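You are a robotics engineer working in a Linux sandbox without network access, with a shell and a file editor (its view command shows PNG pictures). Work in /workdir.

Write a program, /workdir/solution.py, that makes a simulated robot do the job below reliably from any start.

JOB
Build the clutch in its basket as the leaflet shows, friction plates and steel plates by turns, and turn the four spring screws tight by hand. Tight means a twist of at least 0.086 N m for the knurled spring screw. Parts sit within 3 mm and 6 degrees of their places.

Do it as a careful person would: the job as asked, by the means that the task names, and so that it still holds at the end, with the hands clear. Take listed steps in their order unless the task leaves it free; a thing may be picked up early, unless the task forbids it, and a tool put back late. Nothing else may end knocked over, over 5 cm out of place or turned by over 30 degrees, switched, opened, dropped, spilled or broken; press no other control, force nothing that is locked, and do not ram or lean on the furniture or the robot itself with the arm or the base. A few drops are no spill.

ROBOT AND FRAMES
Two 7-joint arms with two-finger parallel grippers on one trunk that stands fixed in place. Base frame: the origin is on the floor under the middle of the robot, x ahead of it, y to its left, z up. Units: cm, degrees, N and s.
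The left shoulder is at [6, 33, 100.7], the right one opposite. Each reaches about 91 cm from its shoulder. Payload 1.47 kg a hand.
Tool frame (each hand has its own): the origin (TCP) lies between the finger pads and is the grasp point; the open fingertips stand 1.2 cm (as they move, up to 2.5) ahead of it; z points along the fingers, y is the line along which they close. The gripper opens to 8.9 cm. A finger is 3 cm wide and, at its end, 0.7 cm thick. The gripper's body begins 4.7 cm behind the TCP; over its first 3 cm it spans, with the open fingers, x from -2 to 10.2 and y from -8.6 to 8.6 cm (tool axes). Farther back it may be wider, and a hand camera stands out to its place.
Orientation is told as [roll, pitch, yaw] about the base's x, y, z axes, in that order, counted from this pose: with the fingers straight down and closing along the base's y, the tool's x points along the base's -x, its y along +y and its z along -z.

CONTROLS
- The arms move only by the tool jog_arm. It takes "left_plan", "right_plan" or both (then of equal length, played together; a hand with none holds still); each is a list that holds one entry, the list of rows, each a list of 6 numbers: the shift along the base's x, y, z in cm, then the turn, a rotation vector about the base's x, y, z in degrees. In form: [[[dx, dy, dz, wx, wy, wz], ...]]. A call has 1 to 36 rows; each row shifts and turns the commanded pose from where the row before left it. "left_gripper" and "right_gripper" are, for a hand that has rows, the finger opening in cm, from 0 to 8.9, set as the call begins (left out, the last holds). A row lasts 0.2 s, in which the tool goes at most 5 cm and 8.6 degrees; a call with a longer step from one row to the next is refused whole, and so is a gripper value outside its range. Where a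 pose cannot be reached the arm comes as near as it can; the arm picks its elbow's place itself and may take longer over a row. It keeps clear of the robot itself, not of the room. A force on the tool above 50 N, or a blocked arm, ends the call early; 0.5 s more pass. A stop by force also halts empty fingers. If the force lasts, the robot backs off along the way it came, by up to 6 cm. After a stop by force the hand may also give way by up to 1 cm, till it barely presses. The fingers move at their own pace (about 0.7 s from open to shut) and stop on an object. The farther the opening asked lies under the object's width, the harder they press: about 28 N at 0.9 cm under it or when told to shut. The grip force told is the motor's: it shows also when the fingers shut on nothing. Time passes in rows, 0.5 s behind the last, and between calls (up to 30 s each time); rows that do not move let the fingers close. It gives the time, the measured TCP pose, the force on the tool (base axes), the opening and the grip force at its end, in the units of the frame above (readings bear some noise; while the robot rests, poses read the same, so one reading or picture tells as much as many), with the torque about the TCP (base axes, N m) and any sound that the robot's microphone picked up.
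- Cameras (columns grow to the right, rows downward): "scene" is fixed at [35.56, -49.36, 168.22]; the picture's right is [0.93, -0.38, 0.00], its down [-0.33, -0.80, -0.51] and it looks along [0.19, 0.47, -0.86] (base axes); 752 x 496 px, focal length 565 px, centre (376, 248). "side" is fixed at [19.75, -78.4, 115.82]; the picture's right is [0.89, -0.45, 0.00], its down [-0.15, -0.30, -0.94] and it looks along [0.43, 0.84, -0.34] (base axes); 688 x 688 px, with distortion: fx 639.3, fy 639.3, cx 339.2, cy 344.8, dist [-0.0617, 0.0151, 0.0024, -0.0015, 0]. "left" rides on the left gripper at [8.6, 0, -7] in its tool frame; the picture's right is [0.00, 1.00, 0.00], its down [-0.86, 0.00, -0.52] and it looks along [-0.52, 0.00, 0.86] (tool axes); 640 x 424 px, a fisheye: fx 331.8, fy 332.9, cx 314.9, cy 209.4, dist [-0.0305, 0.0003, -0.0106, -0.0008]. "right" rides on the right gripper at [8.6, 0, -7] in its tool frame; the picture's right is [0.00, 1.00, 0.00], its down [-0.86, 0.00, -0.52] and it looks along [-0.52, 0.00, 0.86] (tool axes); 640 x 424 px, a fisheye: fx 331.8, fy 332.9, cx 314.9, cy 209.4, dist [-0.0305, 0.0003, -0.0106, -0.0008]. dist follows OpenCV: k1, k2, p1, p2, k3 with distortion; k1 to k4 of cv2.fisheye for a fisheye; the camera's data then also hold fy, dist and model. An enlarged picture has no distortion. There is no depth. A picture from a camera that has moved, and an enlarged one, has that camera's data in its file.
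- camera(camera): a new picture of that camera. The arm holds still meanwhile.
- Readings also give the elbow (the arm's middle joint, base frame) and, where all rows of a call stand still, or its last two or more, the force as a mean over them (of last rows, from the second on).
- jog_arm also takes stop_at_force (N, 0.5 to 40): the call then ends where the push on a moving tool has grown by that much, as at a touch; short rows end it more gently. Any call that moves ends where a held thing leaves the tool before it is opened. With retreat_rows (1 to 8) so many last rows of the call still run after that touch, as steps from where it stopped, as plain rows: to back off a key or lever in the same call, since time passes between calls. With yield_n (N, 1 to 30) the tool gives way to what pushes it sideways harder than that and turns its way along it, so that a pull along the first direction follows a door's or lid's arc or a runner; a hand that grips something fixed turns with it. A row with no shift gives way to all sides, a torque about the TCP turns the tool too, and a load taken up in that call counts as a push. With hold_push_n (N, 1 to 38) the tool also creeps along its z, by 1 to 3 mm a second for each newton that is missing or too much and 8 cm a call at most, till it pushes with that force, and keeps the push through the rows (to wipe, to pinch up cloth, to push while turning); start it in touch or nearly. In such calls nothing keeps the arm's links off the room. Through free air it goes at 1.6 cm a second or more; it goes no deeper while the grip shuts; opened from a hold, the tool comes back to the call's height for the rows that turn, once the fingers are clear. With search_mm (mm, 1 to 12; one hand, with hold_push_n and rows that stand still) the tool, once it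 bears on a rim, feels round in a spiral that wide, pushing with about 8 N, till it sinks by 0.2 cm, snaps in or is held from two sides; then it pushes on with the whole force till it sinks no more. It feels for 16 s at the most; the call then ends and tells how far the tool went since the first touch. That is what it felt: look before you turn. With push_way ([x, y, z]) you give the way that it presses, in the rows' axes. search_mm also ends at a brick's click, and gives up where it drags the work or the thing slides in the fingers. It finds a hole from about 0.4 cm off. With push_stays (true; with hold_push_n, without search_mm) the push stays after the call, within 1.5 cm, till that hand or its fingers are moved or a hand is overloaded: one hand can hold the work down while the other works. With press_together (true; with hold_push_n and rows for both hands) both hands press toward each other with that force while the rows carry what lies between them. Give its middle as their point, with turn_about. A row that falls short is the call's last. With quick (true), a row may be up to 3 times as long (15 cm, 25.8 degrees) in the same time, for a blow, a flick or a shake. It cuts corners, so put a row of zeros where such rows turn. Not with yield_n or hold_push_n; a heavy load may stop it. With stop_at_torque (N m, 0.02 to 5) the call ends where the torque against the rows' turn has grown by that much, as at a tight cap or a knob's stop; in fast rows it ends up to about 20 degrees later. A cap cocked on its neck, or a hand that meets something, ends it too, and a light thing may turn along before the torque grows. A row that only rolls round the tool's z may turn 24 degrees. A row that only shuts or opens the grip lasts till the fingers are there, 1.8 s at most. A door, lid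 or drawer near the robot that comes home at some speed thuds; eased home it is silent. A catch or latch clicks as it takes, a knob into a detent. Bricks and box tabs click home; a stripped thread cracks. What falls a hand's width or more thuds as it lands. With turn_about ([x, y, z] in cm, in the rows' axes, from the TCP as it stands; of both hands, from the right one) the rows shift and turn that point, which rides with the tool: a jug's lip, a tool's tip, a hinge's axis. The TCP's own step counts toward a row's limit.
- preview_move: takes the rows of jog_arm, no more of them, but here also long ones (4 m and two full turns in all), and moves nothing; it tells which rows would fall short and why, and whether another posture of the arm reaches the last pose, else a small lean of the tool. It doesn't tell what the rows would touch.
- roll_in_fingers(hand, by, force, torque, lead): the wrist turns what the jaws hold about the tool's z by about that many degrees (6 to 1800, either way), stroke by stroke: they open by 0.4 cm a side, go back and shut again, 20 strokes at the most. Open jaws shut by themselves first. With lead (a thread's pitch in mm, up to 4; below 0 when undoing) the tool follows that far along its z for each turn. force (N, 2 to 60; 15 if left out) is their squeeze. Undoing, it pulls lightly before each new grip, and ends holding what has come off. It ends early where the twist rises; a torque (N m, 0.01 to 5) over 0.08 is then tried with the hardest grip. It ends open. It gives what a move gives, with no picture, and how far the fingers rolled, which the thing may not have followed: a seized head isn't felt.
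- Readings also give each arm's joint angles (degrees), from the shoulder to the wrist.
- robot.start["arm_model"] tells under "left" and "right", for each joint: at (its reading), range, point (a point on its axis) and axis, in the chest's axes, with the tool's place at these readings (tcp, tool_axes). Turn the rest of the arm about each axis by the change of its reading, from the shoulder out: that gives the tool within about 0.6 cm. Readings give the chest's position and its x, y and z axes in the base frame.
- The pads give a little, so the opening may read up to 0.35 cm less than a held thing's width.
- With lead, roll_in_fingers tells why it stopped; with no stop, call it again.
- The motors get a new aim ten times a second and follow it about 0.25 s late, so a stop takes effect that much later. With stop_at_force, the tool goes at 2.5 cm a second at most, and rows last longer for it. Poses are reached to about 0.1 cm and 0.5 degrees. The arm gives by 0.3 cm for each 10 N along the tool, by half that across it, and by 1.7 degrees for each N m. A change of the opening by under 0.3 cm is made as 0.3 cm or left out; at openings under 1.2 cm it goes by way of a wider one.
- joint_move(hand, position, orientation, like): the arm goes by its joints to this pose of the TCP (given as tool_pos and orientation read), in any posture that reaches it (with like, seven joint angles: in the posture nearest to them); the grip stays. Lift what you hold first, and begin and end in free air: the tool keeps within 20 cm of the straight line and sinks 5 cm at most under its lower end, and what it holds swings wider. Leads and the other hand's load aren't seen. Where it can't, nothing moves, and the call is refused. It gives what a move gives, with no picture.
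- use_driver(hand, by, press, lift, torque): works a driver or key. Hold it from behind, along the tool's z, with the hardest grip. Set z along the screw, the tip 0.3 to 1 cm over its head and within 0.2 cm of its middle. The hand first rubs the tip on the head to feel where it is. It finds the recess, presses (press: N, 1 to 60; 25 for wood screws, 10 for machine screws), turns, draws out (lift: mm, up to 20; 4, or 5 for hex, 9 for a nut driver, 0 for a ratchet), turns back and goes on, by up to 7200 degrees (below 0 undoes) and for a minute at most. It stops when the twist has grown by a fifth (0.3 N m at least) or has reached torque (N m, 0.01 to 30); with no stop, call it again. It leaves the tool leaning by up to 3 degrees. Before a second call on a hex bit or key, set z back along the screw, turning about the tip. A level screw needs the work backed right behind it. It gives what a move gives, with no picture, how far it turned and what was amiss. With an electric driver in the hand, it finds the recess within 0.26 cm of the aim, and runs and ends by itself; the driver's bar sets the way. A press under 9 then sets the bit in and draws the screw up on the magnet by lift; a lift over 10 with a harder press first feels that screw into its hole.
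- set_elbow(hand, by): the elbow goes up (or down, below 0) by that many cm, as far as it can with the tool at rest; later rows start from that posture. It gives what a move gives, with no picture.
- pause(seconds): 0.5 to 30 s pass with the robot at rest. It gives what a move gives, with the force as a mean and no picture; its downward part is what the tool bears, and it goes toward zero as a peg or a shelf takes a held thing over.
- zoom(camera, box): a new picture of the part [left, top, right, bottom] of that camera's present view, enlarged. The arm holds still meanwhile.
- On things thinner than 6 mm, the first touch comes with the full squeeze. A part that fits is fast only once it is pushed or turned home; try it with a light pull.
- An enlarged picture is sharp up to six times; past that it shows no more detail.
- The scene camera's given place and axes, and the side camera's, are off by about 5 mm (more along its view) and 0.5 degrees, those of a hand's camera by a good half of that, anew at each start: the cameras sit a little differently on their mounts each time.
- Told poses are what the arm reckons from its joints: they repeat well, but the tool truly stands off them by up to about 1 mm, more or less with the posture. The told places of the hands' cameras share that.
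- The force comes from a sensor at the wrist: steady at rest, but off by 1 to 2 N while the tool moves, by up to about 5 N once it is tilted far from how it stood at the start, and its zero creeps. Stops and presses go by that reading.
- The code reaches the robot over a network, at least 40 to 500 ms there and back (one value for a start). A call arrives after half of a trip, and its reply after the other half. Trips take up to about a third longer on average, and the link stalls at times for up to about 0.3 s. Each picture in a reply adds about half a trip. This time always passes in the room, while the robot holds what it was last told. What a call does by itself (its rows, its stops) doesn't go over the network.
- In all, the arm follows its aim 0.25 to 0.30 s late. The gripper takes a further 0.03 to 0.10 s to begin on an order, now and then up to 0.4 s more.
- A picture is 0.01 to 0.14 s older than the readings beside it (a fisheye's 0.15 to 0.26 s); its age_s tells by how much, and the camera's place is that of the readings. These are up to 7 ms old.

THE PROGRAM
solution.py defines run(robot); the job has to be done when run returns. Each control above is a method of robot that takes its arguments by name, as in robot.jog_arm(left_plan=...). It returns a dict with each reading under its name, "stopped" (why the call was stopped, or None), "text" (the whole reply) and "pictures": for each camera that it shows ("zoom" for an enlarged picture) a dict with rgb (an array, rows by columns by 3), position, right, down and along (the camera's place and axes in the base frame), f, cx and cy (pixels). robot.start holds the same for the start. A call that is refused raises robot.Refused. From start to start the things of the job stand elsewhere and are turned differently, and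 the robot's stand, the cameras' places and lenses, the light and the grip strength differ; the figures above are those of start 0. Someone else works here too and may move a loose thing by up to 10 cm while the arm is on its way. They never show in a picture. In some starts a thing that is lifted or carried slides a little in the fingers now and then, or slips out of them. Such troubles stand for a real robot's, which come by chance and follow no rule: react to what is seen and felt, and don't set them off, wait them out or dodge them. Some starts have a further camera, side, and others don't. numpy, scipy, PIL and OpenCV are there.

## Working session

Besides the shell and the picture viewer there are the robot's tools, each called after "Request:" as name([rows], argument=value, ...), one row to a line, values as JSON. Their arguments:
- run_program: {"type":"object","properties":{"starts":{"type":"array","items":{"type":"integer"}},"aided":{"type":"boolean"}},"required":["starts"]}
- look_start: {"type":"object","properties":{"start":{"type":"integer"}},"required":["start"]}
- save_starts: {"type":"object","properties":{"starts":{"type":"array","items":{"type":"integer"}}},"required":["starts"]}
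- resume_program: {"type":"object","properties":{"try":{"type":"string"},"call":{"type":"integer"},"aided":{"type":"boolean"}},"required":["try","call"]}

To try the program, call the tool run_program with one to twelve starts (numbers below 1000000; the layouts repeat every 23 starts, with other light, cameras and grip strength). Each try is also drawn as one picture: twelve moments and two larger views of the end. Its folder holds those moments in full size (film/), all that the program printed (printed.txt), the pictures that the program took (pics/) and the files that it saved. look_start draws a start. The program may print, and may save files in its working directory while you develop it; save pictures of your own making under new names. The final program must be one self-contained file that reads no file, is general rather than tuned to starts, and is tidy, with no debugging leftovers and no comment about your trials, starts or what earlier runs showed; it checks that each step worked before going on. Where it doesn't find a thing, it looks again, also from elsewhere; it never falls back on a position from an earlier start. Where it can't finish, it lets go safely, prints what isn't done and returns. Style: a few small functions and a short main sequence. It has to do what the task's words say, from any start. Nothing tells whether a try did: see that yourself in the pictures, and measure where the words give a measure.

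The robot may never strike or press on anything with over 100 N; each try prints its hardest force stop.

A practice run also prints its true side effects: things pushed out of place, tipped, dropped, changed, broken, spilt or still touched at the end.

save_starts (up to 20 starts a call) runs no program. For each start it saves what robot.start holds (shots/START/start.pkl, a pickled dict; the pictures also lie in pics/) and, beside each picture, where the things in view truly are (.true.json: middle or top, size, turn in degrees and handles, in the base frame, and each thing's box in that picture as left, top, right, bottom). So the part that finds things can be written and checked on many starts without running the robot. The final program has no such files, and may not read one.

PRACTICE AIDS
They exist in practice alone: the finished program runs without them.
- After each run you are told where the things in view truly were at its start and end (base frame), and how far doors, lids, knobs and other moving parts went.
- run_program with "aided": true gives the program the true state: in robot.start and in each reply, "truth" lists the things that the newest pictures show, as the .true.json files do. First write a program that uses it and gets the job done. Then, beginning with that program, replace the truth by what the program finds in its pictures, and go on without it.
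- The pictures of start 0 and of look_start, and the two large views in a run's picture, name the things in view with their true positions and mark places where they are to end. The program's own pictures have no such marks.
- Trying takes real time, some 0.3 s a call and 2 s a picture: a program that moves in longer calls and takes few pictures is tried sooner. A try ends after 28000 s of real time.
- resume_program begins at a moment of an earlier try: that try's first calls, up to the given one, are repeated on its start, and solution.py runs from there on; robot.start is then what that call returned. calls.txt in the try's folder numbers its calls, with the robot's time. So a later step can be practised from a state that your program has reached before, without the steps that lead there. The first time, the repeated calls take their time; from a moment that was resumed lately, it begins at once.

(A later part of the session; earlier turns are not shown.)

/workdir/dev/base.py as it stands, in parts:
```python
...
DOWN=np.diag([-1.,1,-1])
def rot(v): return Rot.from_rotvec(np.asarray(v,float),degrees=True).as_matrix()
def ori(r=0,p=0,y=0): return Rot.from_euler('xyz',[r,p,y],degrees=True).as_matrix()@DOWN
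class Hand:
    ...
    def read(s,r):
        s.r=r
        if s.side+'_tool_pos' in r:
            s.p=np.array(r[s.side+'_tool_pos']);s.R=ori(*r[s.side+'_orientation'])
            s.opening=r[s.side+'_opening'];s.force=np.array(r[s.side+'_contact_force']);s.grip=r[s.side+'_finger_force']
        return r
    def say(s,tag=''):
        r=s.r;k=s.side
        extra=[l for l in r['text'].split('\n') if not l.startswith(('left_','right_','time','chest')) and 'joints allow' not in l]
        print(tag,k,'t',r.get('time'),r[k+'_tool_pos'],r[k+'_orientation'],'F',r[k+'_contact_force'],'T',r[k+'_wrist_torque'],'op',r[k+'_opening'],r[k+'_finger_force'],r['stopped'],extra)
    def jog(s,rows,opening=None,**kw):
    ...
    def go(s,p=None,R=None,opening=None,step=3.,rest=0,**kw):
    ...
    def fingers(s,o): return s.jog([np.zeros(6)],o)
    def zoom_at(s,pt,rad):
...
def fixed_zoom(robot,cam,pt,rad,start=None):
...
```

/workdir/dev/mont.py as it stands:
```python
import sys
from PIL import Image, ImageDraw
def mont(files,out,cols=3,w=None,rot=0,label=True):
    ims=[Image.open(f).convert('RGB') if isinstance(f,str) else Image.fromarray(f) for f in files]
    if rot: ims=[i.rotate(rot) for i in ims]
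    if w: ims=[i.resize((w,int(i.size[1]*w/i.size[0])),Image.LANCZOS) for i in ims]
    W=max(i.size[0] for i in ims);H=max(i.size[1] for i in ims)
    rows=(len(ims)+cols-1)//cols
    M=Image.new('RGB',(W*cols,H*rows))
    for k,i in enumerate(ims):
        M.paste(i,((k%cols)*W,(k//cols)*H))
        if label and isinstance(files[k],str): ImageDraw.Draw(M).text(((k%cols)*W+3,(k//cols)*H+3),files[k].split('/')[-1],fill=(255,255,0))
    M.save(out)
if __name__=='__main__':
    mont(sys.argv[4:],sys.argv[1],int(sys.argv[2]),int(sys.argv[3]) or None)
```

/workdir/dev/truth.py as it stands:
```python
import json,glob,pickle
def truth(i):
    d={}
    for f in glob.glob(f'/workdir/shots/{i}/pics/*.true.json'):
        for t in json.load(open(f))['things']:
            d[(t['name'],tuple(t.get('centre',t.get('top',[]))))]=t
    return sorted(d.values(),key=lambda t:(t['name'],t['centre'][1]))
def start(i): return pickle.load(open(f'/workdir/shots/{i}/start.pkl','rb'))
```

View /tmp/a.png

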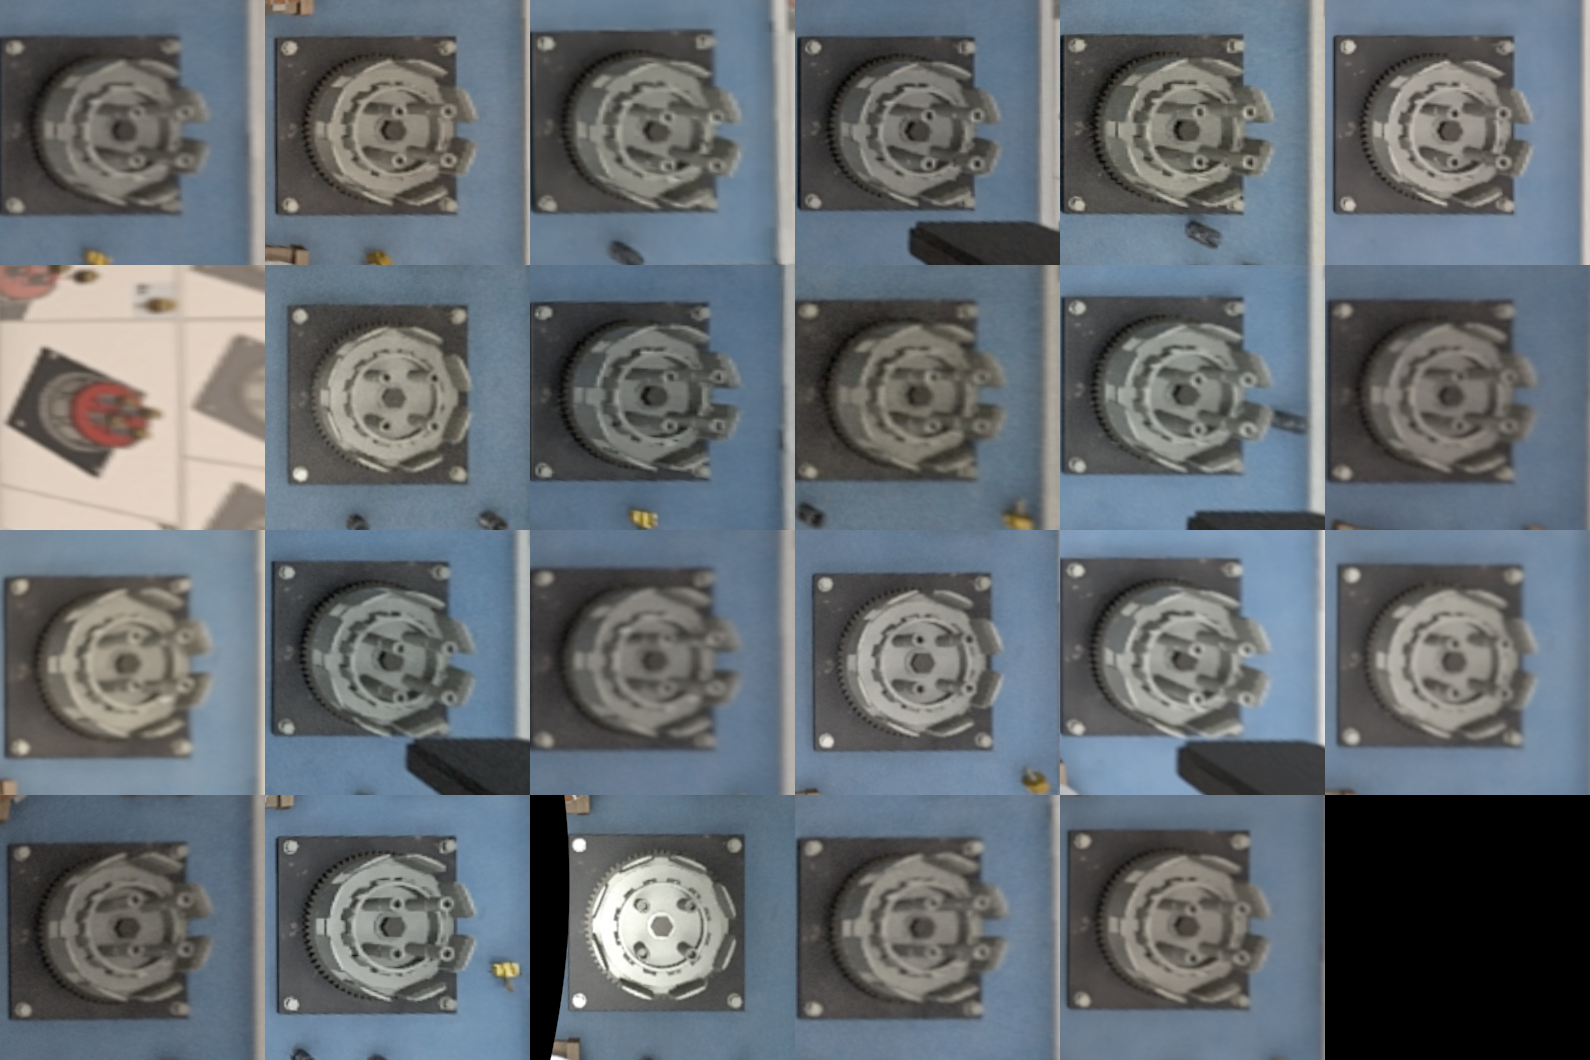

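```bash
cd /workdir
cat >> dev/base.py <<'E'
def tip(o): return -2.95+np.sqrt(5.47**2-(o/2-.9)**2)
Z=np.array([0,0,1.])
def u(a): return np.array([np.cos(np.radians(a)),np.sin(np.radians(a)),0])
def fk(m,q,chest=np.array([0,0,100.7])):
    R=np.eye(3);t=chest.copy();A=[];P=[]
    for a,p,d in zip(np.array(m['axis']),np.array(m['point']),q-np.array(m['at'])):
        A.append(R@a);P.append(R@p+t);r=rot(a*d);t=t+R@(p-r@p);R=R@r
    return R@m['tcp']+t,R@np.array(m['tool_axes']).T,np.array(A),np.array(P)
def ik(m,p,R,q=None):
    sh=np.array(m['point'][0]);az=np.degrees(np.arctan2(p[1]-sh[1],p[0]-sh[0]))
    return az
def like(H,p,R):
    m=H.robot.start['arm_model'][H.side];sh=np.array(m['point'][0])
    best=None
    for q1 in (0,):
        q=np.array([q1,30 if H.side=='left' else 30,0,80,0,60,0.])
    return q
def joints(H): print('   joints',H.r[H.side+'_joint angles'],'elbow',H.r[H.side+'_elbow'])
E
python3 - <<'E'
import sys; sys.path.insert(0,'dev')
from base import *
from truth import *
np.set_printoptions(precision=2,suppress=True)
s=start(0)
for side in ('left','right'):
    m=s['arm_model'][side]
    for q in ([0,0,0,0,0,0,0],[0,30,0,80,0,50,0],[20,30,0,80,0,50,0],[0,30,0,80,0,50,30],[0,30,0,80,20,50,0],[90,30,0,80,0,50,0]):
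        p,R,A,P=fk(m,np.array(q,float));print(side,q,p,'x',R[:,0],'z',R[:,2],P[3],P[4])
E
```

```text
left [0, 0, 0, 0, 0, 0, 0] [ -4.11  33.   188.94] x [-1.  0. -0.] z [-0. -0.  1.] [ 11.25  33.   130.  ] [  3.5   33.   164.26]
left [0, 30, 0, 80, 0, 50, 0] [75.62 33.   98.43] x [ 0.94 -0.    0.34] z [ 0.34 -0.   -0.94] [ 25.2   33.   123.46] [ 60.03  33.   119.02]
left [20, 30, 0, 80, 0, 50, 0] [71.42  9.18 98.43] x [ 0.88 -0.32  0.34] z [ 0.32 -0.12 -0.94] [ 24.04  26.43 123.46] [ 56.77  14.52 119.02]
left [0, 30, 0, 80, 0, 50, 30] [75.62 33.   98.43] x [0.81 0.5  0.3 ] z [ 0.34 -0.   -0.94] [ 25.2   33.   123.46] [ 60.03  33.   119.02]
left [0, 30, 0, 80, 20, 50, 0] [75.91 28.2  99.23] x [0.93 0.22 0.31] z [ 0.36 -0.26 -0.9 ] [ 25.2   33.   123.46] [ 60.03  33.   119.02]
left [90, 30, 0, 80, 0, 50, 0] [  6.   -36.62  98.43] x [-0.   -0.94  0.34] z [-0.   -0.34 -0.94] [  6.    13.8  123.46] [  6.   -21.03 119.02]
right [0, 0, 0, 0, 0, 0, 0] [ -4.1  -33.01 188.93] x [-1.  0. -0.] z [-0. -0.  1.] [ 11.25 -33.   130.  ] [  3.5  -33.   164.25]
right [0, 30, 0, 80, 0, 50, 0] [ 75.62 -33.02  98.43] x [ 0.94 -0.    0.34] z [ 0.34 -0.   -0.94] [ 25.2  -33.01 123.45] [ 60.04 -33.01 119.03]
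right [20, 30, 0, 80, 0, 50, 0] [71.43 -9.21 98.43] x [0.88 0.32 0.34] z [ 0.32  0.12 -0.94] [ 24.04 -26.44 123.45] [ 56.78 -14.53 119.03]
right [0, 30, 0, 80, 0, 50, 30] [ 75.62 -33.02  98.43] x [ 0.81 -0.5   0.3 ] z [ 0.34 -0.   -0.94] [ 25.2  -33.01 123.45] [ 60.04 -33.01 119.03]
right [0, 30, 0, 80, 20, 50, 0] [ 75.91 -28.22  99.22] x [ 0.93 -0.22  0.31] z [ 0.36  0.26 -0.9 ] [ 25.2  -33.01 123.45] [ 60.04 -33.01 119.03]
right [90, 30, 0, 80, 0, 50, 0] [ 6.02 36.62 98.43] x [0.   0.94 0.34] z [ 0.    0.34 -0.94] [  6.01 -13.8  123.45] [  6.01  21.04 119.03]
```

```bash
cd /workdir; python3 - <<'E'
s=open('dev/base.py').read()
i=s.index('def ik(');j=s.index('def joints')
s=s[:i]+'''def ik(m,p,R):
    sh=np.array(m['point'][0]);sg=m['axis'][0][2]
    az=np.degrees(np.arctan2(p[1]-sh[1],p[0]-sh[0]))
    q=np.array([sg*az,30,0,80,0,50,0.])
    x=fk(m,q)[1].T@R;q[6]=sg*np.degrees(np.arctan2(x[1,0]-x[0,1],x[0,0]+x[1,1]))
    free=[0,1,3,4,5,6]
    for _ in range(40):
        t,S,A,P=fk(m,q);e=np.r_[(p-t)/30,Rot.from_matrix(R@S.T).as_rotvec()]
        if np.linalg.norm(e)<1e-3: return q
        J=np.c_[np.cross(A,t-P)/30,A].T[:,free]
        d=np.degrees(np.linalg.solve(J.T@J+1e-3*np.eye(6),J.T@e));q[free]+=d/max(1,abs(d).max()/20)
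        q[3]=max(q[3],28)
def jump(H,p,R):
    q=ik(H.robot.start['arm_model'][H.side],np.array(p,float),R) if 'arm_model' in H.robot.start else None
    o=Rot.from_matrix(R@DOWN).as_euler('xyz',degrees=True)
    kw={} if q is None else dict(like=[float(a) for a in q])
    H.read(H.robot.joint_move(hand=H.side,position=[float(a) for a in p],orientation=[float(a) for a in o],**kw))
    print('   like',None if q is None else q.round(0));joints(H)
'''+s[j:]
s=s.replace("extra=[l for","extra=[l[:200] for").replace("r['stopped'],extra)","extra)")
open('dev/base.py','w').write(s)
E
cat > dev/e2.py <<'E'
B=np.array([64.0,4.1,0])
def inside(robot,H,c,ang,n,yaw,w,spread):
    c=np.array([*c,0.]);per=360/n
    jump(H,c+Z*92,ori(0,0,yaw))
    H.go(c+Z*(75.1+tip(w)),ori(0,0,yaw),opening=w-.8,rest=2);H.say('down');joints(H)
    H.fingers(w+spread);H.say('spread')
    H.go(c+Z*84,ori(0,0,yaw),rest=2);H.say('lift')
    fixed_zoom(robot,'side',c+Z*83,8)
    d=-((ang+per/2)%per-per/2)
    H.go(B+Z*84.5,ori(0,0,yaw+d),rest=2);H.go(B+Z*83,ori(0,0,yaw+d),rest=2);H.say('over');joints(H)
    H.go(B+Z*(78.95+tip(w-.4)),ori(0,0,yaw+d),step=.2,stop_at_force=4);H.say('in')
    fixed_zoom(robot,'side',B+Z*79,9)
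    H.fingers(w-.3);H.say('rel')
    H.go(B+Z*88,rest=2)
    H.zoom_at(B+Z*79,7.5)
    H.go(c+Z*92);joints(H)
def run(robot):
    L=Hand(robot,'left');R=Hand(robot,'right')
    inside(robot,L,[53.99,25.27],-89.8,8,180,6.6,.4)
    inside(robot,R,[53.5,-17.6],-79.8,12,186,6.2,.4)
    inside(robot,L,[54,40.65],-72,8,186,6.6,.6)
    inside(robot,R,[53.4,-32.6],-58,12,181,6.35,.6)
    inside(robot,L,[69.5,25.25],-54,8,175,6.6,.2)
    T=rot([-5.94,-7.46,0]);c=np.array([65.29,47.37,75.72]);n=T@Z
    G=T@ori(0,0,215.47);p=c+n*(2.52+.2)
    L.go(p+n*8,G,opening=3.2);L.go(p,G,rest=2);L.fingers(0);L.say('red')
    L.go(p+Z*8,G,step=1);L.say('lift')
    L.go(B+Z*87,ori(0,0,180),rest=2);L.go(B+Z*85.5,ori(0,0,180),rest=2);L.say('over')
    L.go(B+Z*81.5,ori(0,0,180),step=.2,stop_at_force=5);L.say('in')
    fixed_zoom(robot,'side',B+Z*79,9)
    L.fingers(2.9);L.go(B+Z*88,rest=2);L.zoom_at(B+Z*79,7.5);L.go([50,25,92])
    for s,a in (([50.9,-2.7],225),([64.1,-22.2],315),([66.3,-27.8],135)):
        s=np.array([*s,0]);G=ori(0,0,180);P=B+u(a)*2.67
        R.go(s+Z*86,G,opening=3);R.go(s+Z*(75.4+2.52),G,rest=2);R.fingers(1.4);R.say('spring')
        R.go(s+Z*86,G);R.go(P+Z*86.5,G,rest=2);R.go(P+Z*85.7,G,rest=2);R.say('over');joints(R)
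        R.go(P+Z*83.4,G,step=.2,stop_at_force=3);R.say('in')
        R.fingers(2.5);R.go(P+Z*88,G)
    R.go([55,-20,92]);fixed_zoom(robot,'side',B+Z*79,9)
E
cat dev/base.py dev/e2.py > solution.py
```

```text
(no output)
```

Request:
run_program(starts=[0], aided=true)

```text
start 0: the program ran to its end; ended at 184 s after 106 calls; force stops 0; side effects: none; picture: runs/008_start0/film.png
truly, at the start (base frame, cm): brown friction plate middle [54.0, 25.2, 75.5], turned -90.0 degrees; plain steel plate middle [53.5, -17.6, 75.5], turned -80.0 degrees; brown friction plate middle [54.0, 40.6, 75.5], turned -72.0 degrees; plain steel plate middle [53.4, -32.6, 75.5], turned -58.0 degrees; brown friction plate middle [69.5, 25.2, 75.5], turned -54.0 degrees; red pressure plate middle [65.3, 47.3, 75.9], turned 125.0 degrees; clutch spring middle [50.9, -2.7, 75.1], turned -34.0 degrees; clutch spring middle [64.1, -22.2, 75.1], turned 165.0 degrees; clutch spring middle [66.3, -27.8, 75.1], turned 68.0 degrees; clutch spring middle [63.6, -33.6, 75.1], turned -62.0 degrees; knurled spring screw middle [64.0, -9.2, 75.0], turned 67.0 degrees; knurled spring screw middle [74.3, -19.3, 76.0], turned -89.0 degrees; knurled spring screw middle [82.6, -24.8, 75.0], turned 51.0 degrees; knurled spring screw middle [84.9, -20.3, 75.0], turned -17.0 degrees; wooden plate rest middle [53.4, -25.1, 74.7], turned -91.0 degrees; wooden plate rest middle [54.0, 32.9, 74.7], turned -90.0 degrees
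truly, at the end (base frame, cm): brown friction plate middle [64.0, 4.0, 77.7], turned -90.0 degrees; plain steel plate middle [63.9, 4.0, 78.0], turned -89.0 degrees; brown friction plate middle [64.0, 3.9, 78.2], turned -90.0 degrees; plain steel plate middle [63.9, 4.0, 78.4], turned -60.0 degrees; brown friction plate middle [64.0, 4.0, 78.6], turned -45.0 degrees; red pressure plate middle [64.0, 3.9, 79.8], turned 90.0 degrees; clutch spring middle [62.1, 2.1, 80.7], turned -35.0 degrees; clutch spring middle [65.9, 2.0, 80.7], turned 168.0 degrees; clutch spring middle [62.1, 5.9, 80.7], turned 68.0 degrees; clutch spring middle [63.6, -33.6, 75.1], turned -62.0 degrees; knurled spring screw middle [64.0, -9.2, 75.0], turned 67.0 degrees; knurled spring screw middle [74.3, -19.3, 76.0], turned -89.0 degrees; knurled spring screw middle [82.6, -24.8, 75.0], turned 51.0 degrees; knurled spring screw middle [84.9, -20.3, 75.0], turned -17.0 degrees; wooden plate rest middle [53.4, -25.1, 74.7], turned -91.0 degrees; wooden plate rest middle [54.0, 32.9, 74.7], turned -90.0 degrees
4] T [0.01, -0.1, 0.01] op 6.8 0.1 []
   joints [25.2, 42.9, 1.8, 78.1, -1.2, 58.8, 31.2] elbow [27.5, 22.71, 118.6]
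in left t 102.2 [63.93, 4.12, 81.03] [0.0, -0.3, -175.9] F [-0.7, -0.1, 0.8] T [0.06, 0.02, 0.02] op 6.8 0.1 []
rel left t 103.5 [63.97, 4.2, 81.16] [-0.2, -0.2, -175.8] F [-0.4, 1.1, 2.4] T [0.19, -0.04, 0.03] op 6.12 1.4 []
   joints [7.9, 36.4, -1.4, 73.7, 0.8, 70.1, 10.7] elbow [27.41, 30.1, 121.2]
red left t 113.1 [64.91, 47.67, 78.48] [9.1, 2.7, -144.2] F [0.2, -0.3, -0.1] T [0.05, 0.03, 0.01] op 2.2 27.6 []
lift left t 115.3 [64.9, 47.74, 86.37] [9.0, 2.6, -144.2] F [0.1, -0.6, -1.4] T [0.09, 0.01, 0.01] op 2.2 27.6 []
over left t 120.9 [64.04, 4.11, 85.44] [-0.3, -0.2, 179.9] F [-0.2, -0.5, -1.1] T [0.07, -0.04, 0.0] op 2.2 27.5 []
in left t 123.7 [64.09, 4.08, 84.01] [-0.2, -0.1, 180.0] F [-0.6, -0.4, 0.4] T [0.03, -0.01, 0.01] op 2.2 28.0 ["stopped in row 11 (left hand): the force on the tool changed by as much as was asked; the commanded pose now lies on the row's line, as far along as the tool got"]
spring right t 136.5 [50.9, -2.67, 77.96] [-0.1, 0.0, -179.8] F [0.0, -0.4, 0.1] T [0.07, -0.01, 0.0] op 1.75 16.4 []
over right t 141.3 [62.1, 2.22, 85.67] [-0.1, 0.0, 179.8] F [-0.1, -0.3, -0.3] T [0.05, -0.02, 0.0] op 1.75 16.1 []
   joints [29.4, 44.6, 4.1, 70.6, -3.1, 64.8, 33.9] elbow [26.99, -20.71, 117.89]
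in right t 144.4 [62.13, 2.19, 83.56] [-0.2, 0.0, 179.8] F [-0.6, -0.7, 2.1] T [0.03, 0.05, 0.0] op 1.75 17.1 []
spring right t 152.7 [64.14, -22.25, 77.91] [0.2, 0.1, 179.8] F [-0.1, -0.4, 0.0] T [0.06, -0.02, 0.0] op 1.75 18.8 []
over right t 158.2 [65.93, 2.15, 85.67] [0.3, -0.1, 179.9] F [0.0, -0.1, -0.4] T [0.02, -0.01, 0.0] op 1.75 18.8 []
   joints [28.8, 54.9, 3.3, 52.7, -3.0, 72.7, 31.8] elbow [29.5, -19.71, 113.32]
in right t 161.1 [65.94, 2.18, 84.07] [-0.1, 0.1, -179.7] F [0.0, -1.2, 0.1] T [-0.01, 0.01, 0.0] op 1.75 18.8 ["stopped in row 11 (right hand): the force on the tool changed by as much as was asked; the commanded pose now lies on the row's line, as far along as the tool got"]
spring right t 169.2 [66.34, -27.79, 77.84] [-0.2, -0.2, -179.7] F [-0.1, -0.2, -0.1] T [0.03, -0.01, 0.0] op 1.79 18.2 []
over right t 175.6 [62.1, 5.96, 85.85] [0.2, 0.2, 179.7] F [-0.2, -0.2, 0.0] T [0.04, -0.04, 0.0] op 1.79 18.4 []
   joints [32.4, 50.4, 4.4, 60.4, -3.9, 69.3, 36.9] elbow [27.71, -18.79, 115.41]
in right t 178.9 [62.14, 5.99, 83.42] [-0.3, 0.0, -179.9] F [-0.2, -0.4, 2.0] T [-0.02, -0.04, 0.0] op 1.79 18.2 []
```

```bash
cd /workdir; grep -v "^lift\|^over" runs/008_start0/printed.txt | cut -c1-140 | head -44; tail -3 runs/008_start0/calls.txt; Z=($(ls runs/008_start0/pics/*zoom.png)); echo ${#Z[@]}; python3 dev/mont.py /tmp/a.png 4 420 ${Z[1]} ${Z[3]} ${Z[4]} ${Z[5]} ${Z[7]} ${Z[15]} ${Z[16]} ${Z[17]}; mkdir -p keep; cp -r runs/008_start0/pics keep/008
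```

```text
   like [  9.   6.   0. 118.  -0.  56.   9.]
   joints [12.7, 5.9, -3.6, 118.1, 0.5, 56.0, 8.8] elbow [14.11, 31.49, 129.29]
down left t 5.9 [53.96, 25.28, 77.17] [0.0, -0.2, 180.0] F [-0.1, -0.2, 0.2] T [0.03, -0.01, 0.0] op 5.81 0.0 []
   joints [9.3, 21.5, -0.1, 124.8, 0.1, 33.9, 9.1] elbow [21.39, 30.49, 126.01]
spread left t 7.0 [53.96, 25.27, 77.15] [0.0, -0.2, 180.0] F [0.3, -0.1, 0.0] T [0.02, 0.05, 0.01] op 6.92 0.0 []
   joints [23.7, 43.2, 4.0, 77.5, -3.1, 59.5, 27.6] elbow [27.69, 23.12, 118.5]
in left t 15.6 [64.07, 4.09, 80.99] [-0.1, -0.2, 180.0] F [0.2, -0.5, -0.1] T [0.08, 0.03, 0.0] op 6.92 0.1 []
rel left t 16.9 [64.11, 4.04, 81.12] [-0.1, 0.0, 180.0] F [0.5, -0.8, 2.3] T [0.1, -0.02, -0.01] op 6.23 0.0 []
   joints [9.7, 6.0, -0.6, 118.0, 0.1, 56.1, 9.0] elbow [14.21, 31.7, 129.3]
   like [ 18.   8.   0. 115.   0.  57.  12.]
   joints [20.2, 8.4, -2.3, 114.8, 0.2, 56.9, 12.0] elbow [14.92, -29.89, 128.91]
down right t 27.1 [53.46, -17.57, 77.19] [-0.3, 0.0, -173.7] F [0.0, 0.0, -0.1] T [0.0, 0.0, 0.0] op 5.4 0.0 []
   joints [19.3, 23.2, -1.4, 122.0, 1.4, 34.7, 10.6] elbow [21.5, -27.71, 125.6]
spread right t 28.3 [53.46, -17.57, 77.19] [-0.2, 0.0, -173.7] F [0.2, 0.0, -0.2] T [-0.02, 0.03, 0.01] op 6.54 0.1 []
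   joints [32.5, 53.7, 0.2, 59.1, -0.2, 67.3, 37.0] elbow [28.51, -18.6, 113.8]
in right t 37.1 [63.99, 4.18, 81.1] [-0.2, 0.5, 175.6] F [0.3, -0.1, -0.3] T [0.02, -0.01, -0.01] op 6.54 0.0 []
rel right t 39.0 [64.06, 4.17, 81.24] [-0.2, 0.1, 175.7] F [-0.2, -0.9, 2.4] T [0.12, 0.02, 0.02] op 5.93 0.1 []
   joints [21.0, 8.2, -3.2, 115.2, 0.7, 56.3, 21.7] elbow [14.8, -29.89, 129.01]
   like [ -9.   6.   0. 118.  -0.  56.  -3.]
   joints [-9.9, 5.9, 0.9, 117.9, -0.1, 56.1, -3.2] elbow [14.1, 34.29, 129.3]
down left t 46.8 [53.94, 40.67, 77.11] [0.0, -0.1, -173.7] F [0.3, 0.0, 0.0] T [0.01, 0.05, 0.01] op 5.85 0.1 []
   joints [-9.5, 21.5, 0.4, 125.0, -0.3, 33.7, -2.5] elbow [21.4, 35.51, 125.98]
spread left t 47.9 [53.93, 40.67, 77.1] [0.0, -0.1, -173.7] F [0.0, 0.1, -0.1] T [0.0, 0.0, 0.01] op 7.18 0.0 []
   joints [19.2, 43.5, 10.4, 77.7, -8.7, 59.6, 19.0] elbow [28.29, 24.19, 118.39]
in left t 57.5 [64.05, 4.13, 80.96] [0.1, 0.0, 167.7] F [0.2, -0.3, -0.3] T [0.03, 0.03, 0.01] op 7.18 0.1 []
rel left t 58.8 [64.04, 4.08, 81.07] [0.1, 0.1, 168.2] F [0.5, -1.3, 1.6] T [0.05, 0.06, 0.0] op 6.19 0.1 []
   joints [-9.7, 5.9, 0.4, 118.0, 0.2, 56.1, -21.1] elbow [14.11, 34.3, 129.3]
   like [  1.   4.   0. 121.   0.  56.  -1.]
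   joints [10.5, 4.0, -10.2, 120.3, 1.0, 56.0, -1.4] elbow [13.29, -32.6, 129.61]
down right t 69.1 [53.31, -32.7, 77.11] [0.1, 0.1, -179.3] F [-0.3, -0.3, 0.1] T [0.04, -0.04, 0.0] op 5.51 0.0 []
   joints [9.0, 19.8, -8.4, 127.9, 5.2, 32.5, -4.0] elbow [20.8, -31.4, 126.51]
spread right t 70.2 [53.37, -32.63, 77.12] [0.1, 0.1, -179.3] F [-0.2, -0.2, -0.4] T [0.04, -0.02, 0.0] op 6.88 0.1 []
   joints [32.4, 53.3, 0.1, 59.8, 0.3, 66.6, 33.3] elbow [28.49, -18.7, 114.01]
in right t 79.8 [64.06, 4.13, 81.12] [0.1, -0.2, 179.1] F [-0.3, -0.2, -0.5] T [0.03, -0.04, 0.01] op 6.88 0.0 []
rel right t 82.5 [64.11, 4.09, 81.21] [0.1, -0.1, 178.9] F [-0.5, 0.2, 1.6] T [0.14, 0.01, 0.01] op 6.16 0.6 []
   joints [10.0, 3.9, -9.6, 120.4, 0.5, 55.8, 1.3] elbow [13.2, -32.61, 129.6]
   like [ 7. 36.  0. 74. -0. 70.  2.]
   joints [6.5, 36.2, 0.7, 73.9, -0.3, 69.8, 2.2] elbow [27.41, 30.51, 121.19]
down left t 92.5 [69.46, 25.33, 77.05] [0.1, 0.1, 175.1] F [0.0, -0.3, 0.0] T [0.04, 0.01, 0.0] op 5.81 0.0 []
   joints [6.4, 46.2, 0.6, 82.8, -0.4, 51.0, 2.2] elbow [30.6, 30.2, 117.21]
spread left t 93.6 [69.45, 25.33, 77.05] [0.1, 0.1, 175.1] F [0.0, -0.2, -0.2] T [0.03, 0.01, 0.01] op 6.8 0.0 []
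   joints [25.2, 42.9, 1.8, 78.1, -1.2, 58.8, 31.2] elbow [27.5, 22.71, 118.6]
in left t 102.2 [63.93, 4.12, 81.03] [0.0, -0.3, -175.9] F [-0.7, -0.1, 0.8] T [0.06, 0.02, 0.02] op 6.8 0.1 []
rel left t 103.5 [63.97, 4.2, 81.16] [-0.2, -0.2, -175.8] F [-0.4, 1.1, 2.4] T [0.19, -0.04, 0.03] op 6.12 1.4 []
104 181.1 s jog_arm
105 183.8 s jog_arm
106 183.9 s zoom
18
```

View /tmp/a.png

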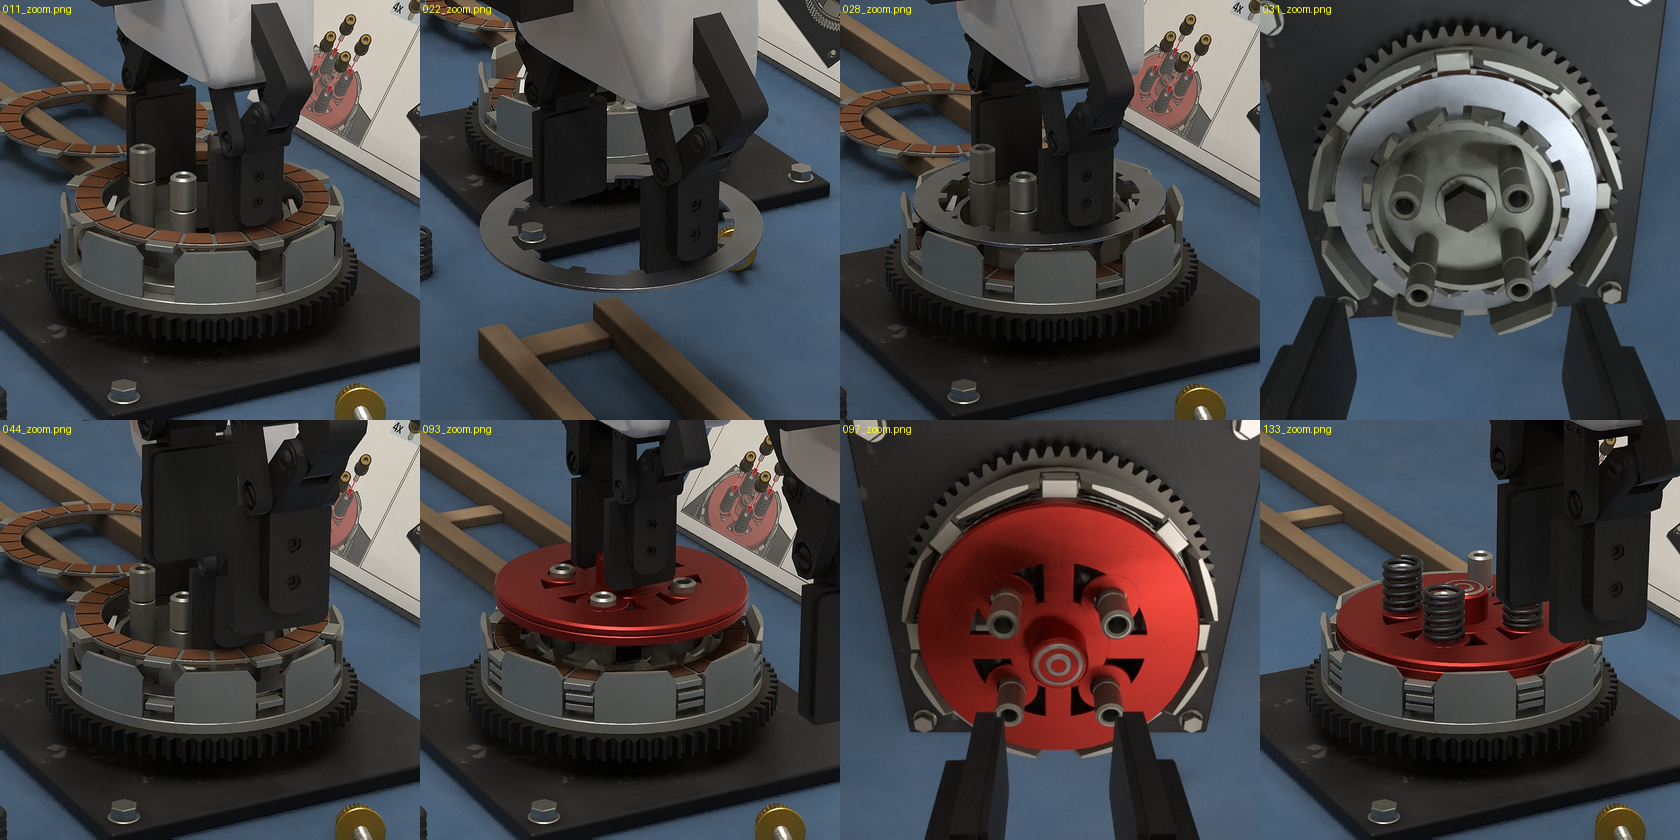

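```bash
cd /workdir
cat > dev/e3.py <<'E'
B=np.array([64.0,4.1,0])
def run(robot):
    L=Hand(robot,'left');R=Hand(robot,'right')
    print(robot.start.keys())
    import os; print(os.getcwd(), os.path.exists('/workdir/dev/base.py'))
    S0=pickle.loads(bytes.fromhex(SIDE))
    L.go([50,35,95])
    def look(P): fixed_zoom(robot,'side',P+Z*81.5,5,S0)
    def scr(): print([t for t in R.r['truth'] if 'screw' in t['name'] and t['centre'][2]>77])
    s=np.array([74.3,-19.3,0]);G=ori(0,0,180);P=B+u(225)*2.67
    R.go(s+Z*86,G,opening=3);R.go(s+Z*(76.45+2.52),G,rest=2);R.fingers(0);R.say('screw')
    R.go(s+Z*84,G,step=1);R.say('up');R.go(P+Z*87,G,rest=2);R.go(P+Z*86.2,G,rest=2);R.say('over');look(P)
    robot.zoom(camera='right',box=[255,220,375,340])
    R.go(P+Z*84,G,step=.1,stop_at_force=4);R.say('in');look(P);scr()
    R.fingers(2.6);R.say('rel');R.go(R.p+Z*3,G,rest=3);look(P);scr()
    R.go(R.p-Z*3,G,rest=3)
    for k in range(5):
        R.read(robot.roll_in_fingers(hand='right',by=1440,force=15,torque=.12,lead=1.));R.say('roll');look(P);scr()
        if 'twist' in R.r['text']: break
    R.go(R.p+Z*5,rest=3);look(P);scr()
E
python3 - <<'E'
import pickle,numpy as np
s=pickle.load(open('/workdir/shots/0/start.pkl','rb'));c=s['pictures']['side']
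c={k:(v.tolist() if hasattr(v,'tolist') else v) for k,v in c.items() if k!='rgb'}
open('/workdir/dev/side0.py','w').write("S0={'pictures':{'side':dict(%r,rgb=np.zeros((688,688,3)))}}\nARM=%r\n"%(c,s['arm_model']))
E
sed -i '/S0=pickle/d' dev/e3.py; cat dev/base.py dev/side0.py dev/e3.py > solution.py
```

```text
(no output)
```

Request:
resume_program(try="008_start0", call=106, aided=true)

```text
start 0: the program ran to its end; ended at 358 s after 23 calls; force stops 0; side effects: none; picture: runs/009_start0/film.png
truly, at the start (base frame, cm): brown friction plate middle [54.0, 25.2, 75.5], turned -90.0 degrees; plain steel plate middle [53.5, -17.6, 75.5], turned -80.0 degrees; brown friction plate middle [54.0, 40.6, 75.5], turned -72.0 degrees; plain steel plate middle [53.4, -32.6, 75.5], turned -58.0 degrees; brown friction plate middle [69.5, 25.2, 75.5], turned -54.0 degrees; red pressure plate middle [65.3, 47.3, 75.9], turned 125.0 degrees; clutch spring middle [50.9, -2.7, 75.1], turned -34.0 degrees; clutch spring middle [64.1, -22.2, 75.1], turned 165.0 degrees; clutch spring middle [66.3, -27.8, 75.1], turned 68.0 degrees; clutch spring middle [63.6, -33.6, 75.1], turned -62.0 degrees; knurled spring screw middle [64.0, -9.2, 75.0], turned 67.0 degrees; knurled spring screw middle [74.3, -19.3, 76.0], turned -89.0 degrees; knurled spring screw middle [82.6, -24.8, 75.0], turned 51.0 degrees; knurled spring screw middle [84.9, -20.3, 75.0], turned -17.0 degrees; wooden plate rest middle [53.4, -25.1, 74.7], turned -91.0 degrees; wooden plate rest middle [54.0, 32.9, 74.7], turned -90.0 degrees
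truly, at the end (base frame, cm): brown friction plate middle [64.0, 4.0, 77.7], turned -90.0 degrees; plain steel plate middle [63.9, 4.0, 78.0], turned -89.0 degrees; brown friction plate middle [64.0, 3.9, 78.2], turned -90.0 degrees; plain steel plate middle [63.9, 4.0, 78.4], turned -60.0 degrees; brown friction plate middle [64.0, 4.0, 78.6], turned -45.0 degrees; red pressure plate middle [64.0, 3.9, 79.8], turned 90.0 degrees; clutch spring middle [62.1, 2.1, 80.7], turned -35.0 degrees; clutch spring middle [65.9, 2.0, 80.7], turned 168.0 degrees; clutch spring middle [62.1, 5.9, 80.7], turned 68.0 degrees; clutch spring middle [63.6, -33.6, 75.1], turned -62.0 degrees; knurled spring screw middle [64.0, -9.2, 75.0], turned 67.0 degrees; knurled spring screw middle [62.1, 2.1, 81.6], turned -68.0 degrees; knurled spring screw middle [82.6, -24.8, 75.0], turned 51.0 degrees; knurled spring screw middle [84.9, -20.3, 75.0], turned -17.0 degrees; wooden plate rest middle [54.0, 32.9, 74.7], turned -90.0 degrees; leaflet middle [89.1, 6.4, 87.3], turned -89.0 degrees
', 'left_opening', 'left_finger_force', 'left_joint angles', 'left_elbow', 'right_tool_pos', 'right_orientation', 'right_contact_force', 'right_wrist_torque', 'right_opening', 'right_finger_force', 'right_joint angles', 'right_elbow', 'chest position', 'chest axes', '5.98 times; it has an f, cx and cy of its own', 'truth', 'pictures', 'arm_model'])
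/workdir/runs/009_start0 True
screw right t 190.5 [74.27, -19.3, 78.95] [0.1, -0.1, -179.8] F [-0.3, -0.3, 1.0] T [0.04, -0.05, 0.0] op 1.67 27.6 []
up right t 192.3 [74.26, -19.29, 83.91] [0.1, -0.2, 179.7] F [-0.2, -0.4, -0.3] T [0.05, -0.04, 0.0] op 1.67 28.0 []
over right t 196.5 [62.06, 2.21, 86.18] [-0.1, 0.0, -179.7] F [-0.1, -0.2, 0.0] T [0.03, -0.02, 0.01] op 1.67 28.5 []
in right t 199.7 [62.09, 2.24, 85.65] [-0.1, 0.0, -179.7] F [-0.2, -0.3, 0.2] T [0.0, -0.04, 0.0] op 1.67 27.6 ["stopped in row 10 (right hand): the force on the tool changed by as much as was asked; the commanded pose now lies on the row's line, as far along as the tool got"]
[{'name': 'knurled spring screw', 'centre': [62.1, 2.2, 82.8], 'size': [2.0, 2.0, 2.7], 'yaw': -89.0, 'tilt': 0, 'foot_top_z': [81.4, 84.1]}]
rel right t 201.0 [62.08, 2.24, 85.65] [-0.1, 0.0, -179.7] F [0.0, -0.2, 0.0] T [0.02, -0.01, 0.01] op 2.55 0.0 []
[{'name': 'knurled spring screw', 'centre': [62.1, 2.1, 82.2], 'size': [2.0, 2.0, 2.7], 'yaw': -86.0, 'tilt': 0, 'foot_top_z': [80.9, 83.6]}]
roll right t 265.3 [62.1, 2.1, 85.36] [-0.4, -0.8, 39.9] F [-0.3, -0.4, -0.1] T [0.06, -0.05, 0.0] op 2.55 0.1 ['fingers rolled: 1040.0', 'strokes: 7']
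[{'name': 'knurled spring screw', 'centre': [62.1, 2.1, 81.9], 'size': [2.0, 2.0, 2.7], 'yaw': -44.0, 'tilt': 0, 'foot_top_z': [80.6, 83.3]}]
roll right t 334.5 [62.09, 2.11, 85.04] [-0.8, -0.9, 39.1] F [-0.3, -0.4, 0.0] T [0.06, -0.05, 0.0] op 2.55 0.0 ['fingers rolled: 1080.0', 'strokes: 7']
[{'name': 'knurled spring screw', 'centre': [62.1, 2.1, 81.6], 'size': [2.0, 2.0, 2.7], 'yaw': -38.0, 'tilt': 0, 'foot_top_z': [80.3, 83.0]}]
roll right t 355.5 [62.09, 2.09, 85.04] [0.2, 1.4, -171.6] F [-0.2, -0.4, 0.0] T [0.06, -0.04, 0.0] op 2.55 0.1 ['fingers rolled: 10.0', 'strokes: 2', 'stopped: the twist at the wrist rose to the torque asked for']
[{'name': 'knurled spring screw', 'centre': [62.1, 2.1, 81.6], 'size': [2.0, 2.0, 2.7], 'yaw': -68.0, 'tilt': 0, 'foot_top_z': [80.3, 83.0]}]
[{'name': 'knurled spring screw', 'centre': [62.1, 2.1, 81.6], 'size': [2.0, 2.0, 2.7], 'yaw': -68.0, 'tilt': 0, 'foot_top_z': [80.3, 83.0]}]
```

```bash
cd /workdir; cat runs/009_start0/calls.txt | tail -24 | tr '\n' ';'; Z=($(ls runs/009_start0/pics/*zoom.png)); echo ${#Z[@]}; python3 dev/mont.py /tmp/a.png 4 420 ${Z[@]: -8}; cp -r runs/009_start0/pics keep/009
```

```text
106 183.9 s zoom;107 185.6 s jog_arm;108 187.6 s jog_arm;109 189.4 s jog_arm;110 190.5 s jog_arm;111 192.3 s jog_arm;112 195.2 s jog_arm;113 196.5 s jog_arm;114 196.8 s zoom;115 197.0 s zoom;116 199.7 s jog_arm;117 199.8 s zoom;118 201.0 s jog_arm;119 202.7 s jog_arm;120 202.8 s zoom;121 204.6 s jog_arm;122 265.3 s roll_in_fingers;123 265.4 s zoom;124 334.5 s roll_in_fingers;125 334.6 s zoom;126 355.5 s roll_in_fingers;127 355.6 s zoom;128 357.4 s jog_arm;129 357.5 s zoom;9
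```

View /tmp/a.png

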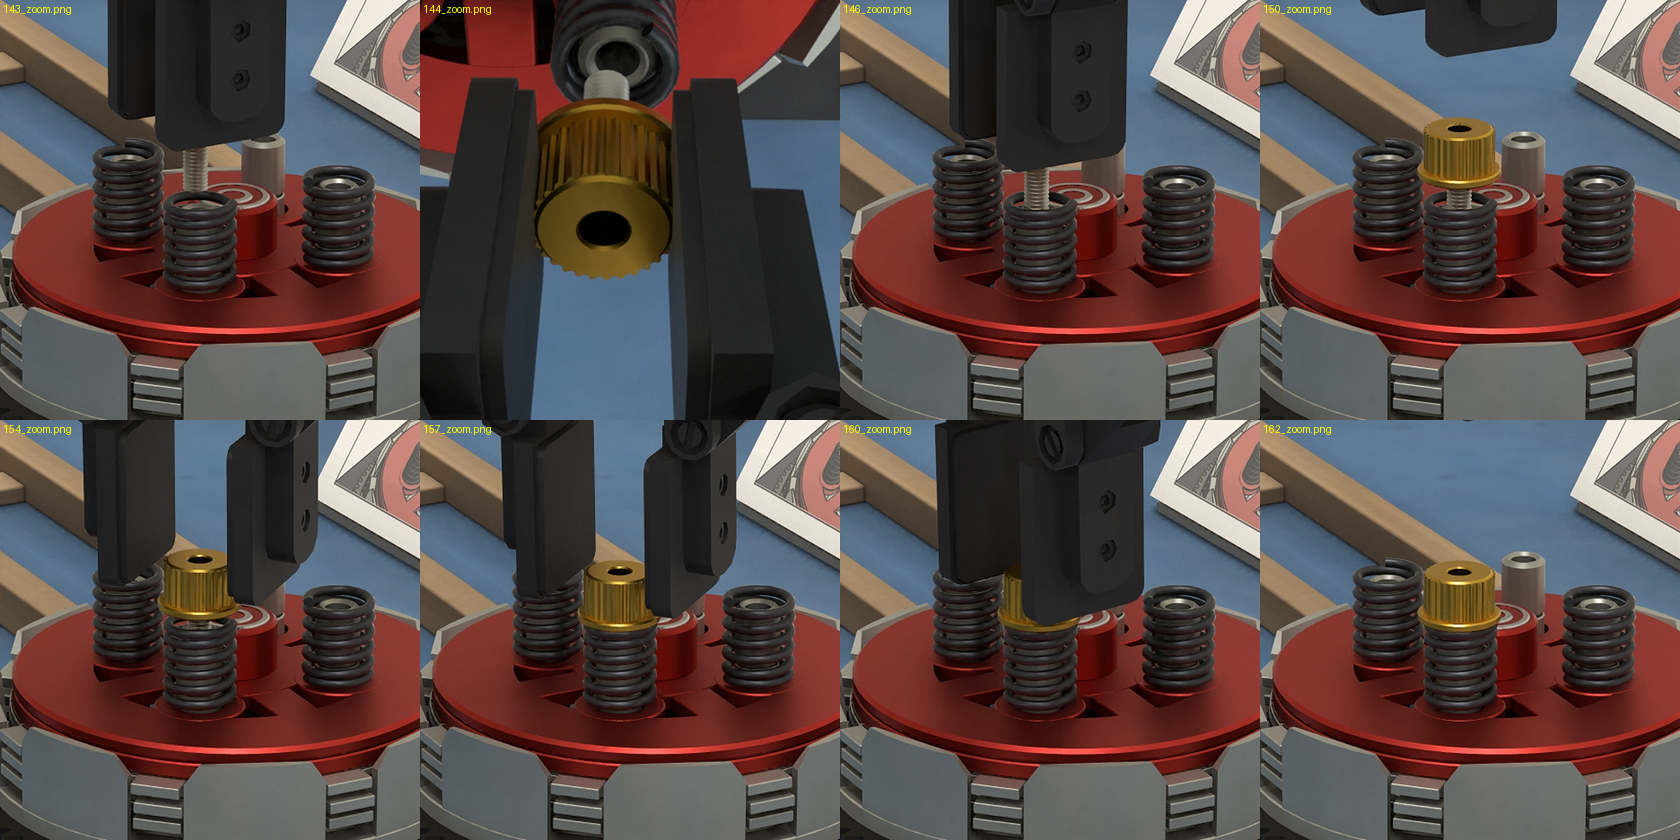

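```bash
cd /workdir
cat > dev/e4.py <<'E'
B=np.array([64.0,4.1,0])
def unit(v): return v/np.linalg.norm(v)
def grasp(c,a,side,phi,gx,d,w=2.):
    # side: unit vector normal to a, pointing to where the hand comes from
    f=np.radians(phi);z=-a*np.cos(f)-side*np.sin(f);x=-a*np.sin(f)+side*np.cos(f)
    R=np.c_[x,np.cross(z,x),z]
    return c-R@[gx,0,tip(w)-d],R
def run(robot):
    L=Hand(robot,'left');R=Hand(robot,'right')
    def look(P,r=5): fixed_zoom(robot,'side',P,r,S0)
    def scr(near): print('    ',[(t['centre'],t['yaw'],t['tilt']) for t in R.r['truth'] if 'screw' in t['name'] and np.hypot(*(np.array(t['centre'])-near)[:2])<3])
    def get(near):
        robot.zoom(camera='side',box=[0,0,688,688]);R.read(robot.pause(seconds=.5))
        t=min([t for t in R.r['truth'] if 'screw' in t['name']],key=lambda t:np.linalg.norm(np.array(t['centre'])-near))
        a=u(t['yaw'])*np.sin(np.radians(t['tilt']))+Z*np.cos(np.radians(t['tilt']));print(t)
        return np.array(t['centre'])+a*.15+[0,.05,0],a
    R.go([62,-12,90],ori(0,0,-113))
    c,a=get([64,-9.2,75]);p,G=grasp(c,a,unit(Z-a*a[2]),98,0,.6)
    G=G@rot([0,0,180])
    R.go(p+Z*5,G,opening=3,rest=2);R.go(p,G,rest=2,step=1);R.fingers(0);R.say('flange');R.go(p+Z*3,G,step=1);scr(c)
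    robot.zoom(camera='right',box=[255,220,375,340])
    T=rot([0,0,-157]);q=np.array([64,-14,p[2]+.05])
    R.go(q+Z*3,rot([0,0,-80])@G);R.go(q+Z*3,T@G);R.go(q,T@G,step=.5,rest=2);R.say('lay');R.fingers(2.8);R.go(q+Z*6,T@G,rest=5);scr(q);joints(R)
    R.go(q+Z*10,ori(0,0,-180));R.go(q+Z*10,ori(0,0,-90))
    c,a=get(q);p,G=grasp(c,a,unit(Z-a*a[2]),45,-.9,.4)
    R.go(p+Z*8,G,opening=3,rest=2);R.go(p+Z*2,G,rest=2);joints(R);R.go(p,G,rest=2,step=.5);R.say('at');look(c);R.fingers(0);R.say('flange');scr(c)
    R.go(p+Z*3,G,step=1,rest=2);look(c+Z*3);scr(c)
    robot.zoom(camera='right',box=[245,200,385,340])
    R.go(p+Z*14,ori(0,0,-90));R.go(p+Z*14,ori(0,0,-200));R.go(p+Z*14,ori(0,0,-280));joints(R)
    P=B+u(315)*2.67;p,G=grasp(P+Z*82.9,Z,u(-100),45,-.9,.4)
    R.go(p+Z*6,G,rest=2);joints(R);R.go(p+Z*2.5,G,rest=2);R.say('over');robot.zoom(camera='right',box=[215,120,415,320]);look(P+Z*82);scr(P)
    R.go(p+Z*.4,G,rest=2);R.say('over');scr(P);joints(R)
    R.go(p-Z*.6,G,step=.05,stop_at_force=2);R.say('in');look(P+Z*82);scr(P)
    R.fingers(2.6);R.go(R.p-G[:,2]*3+Z*2,G,step=.5,rest=2);look(P+Z*82);scr(P)
E
cat dev/base.py dev/side0.py dev/e4.py > solution.py
```

```text
(no output)
```

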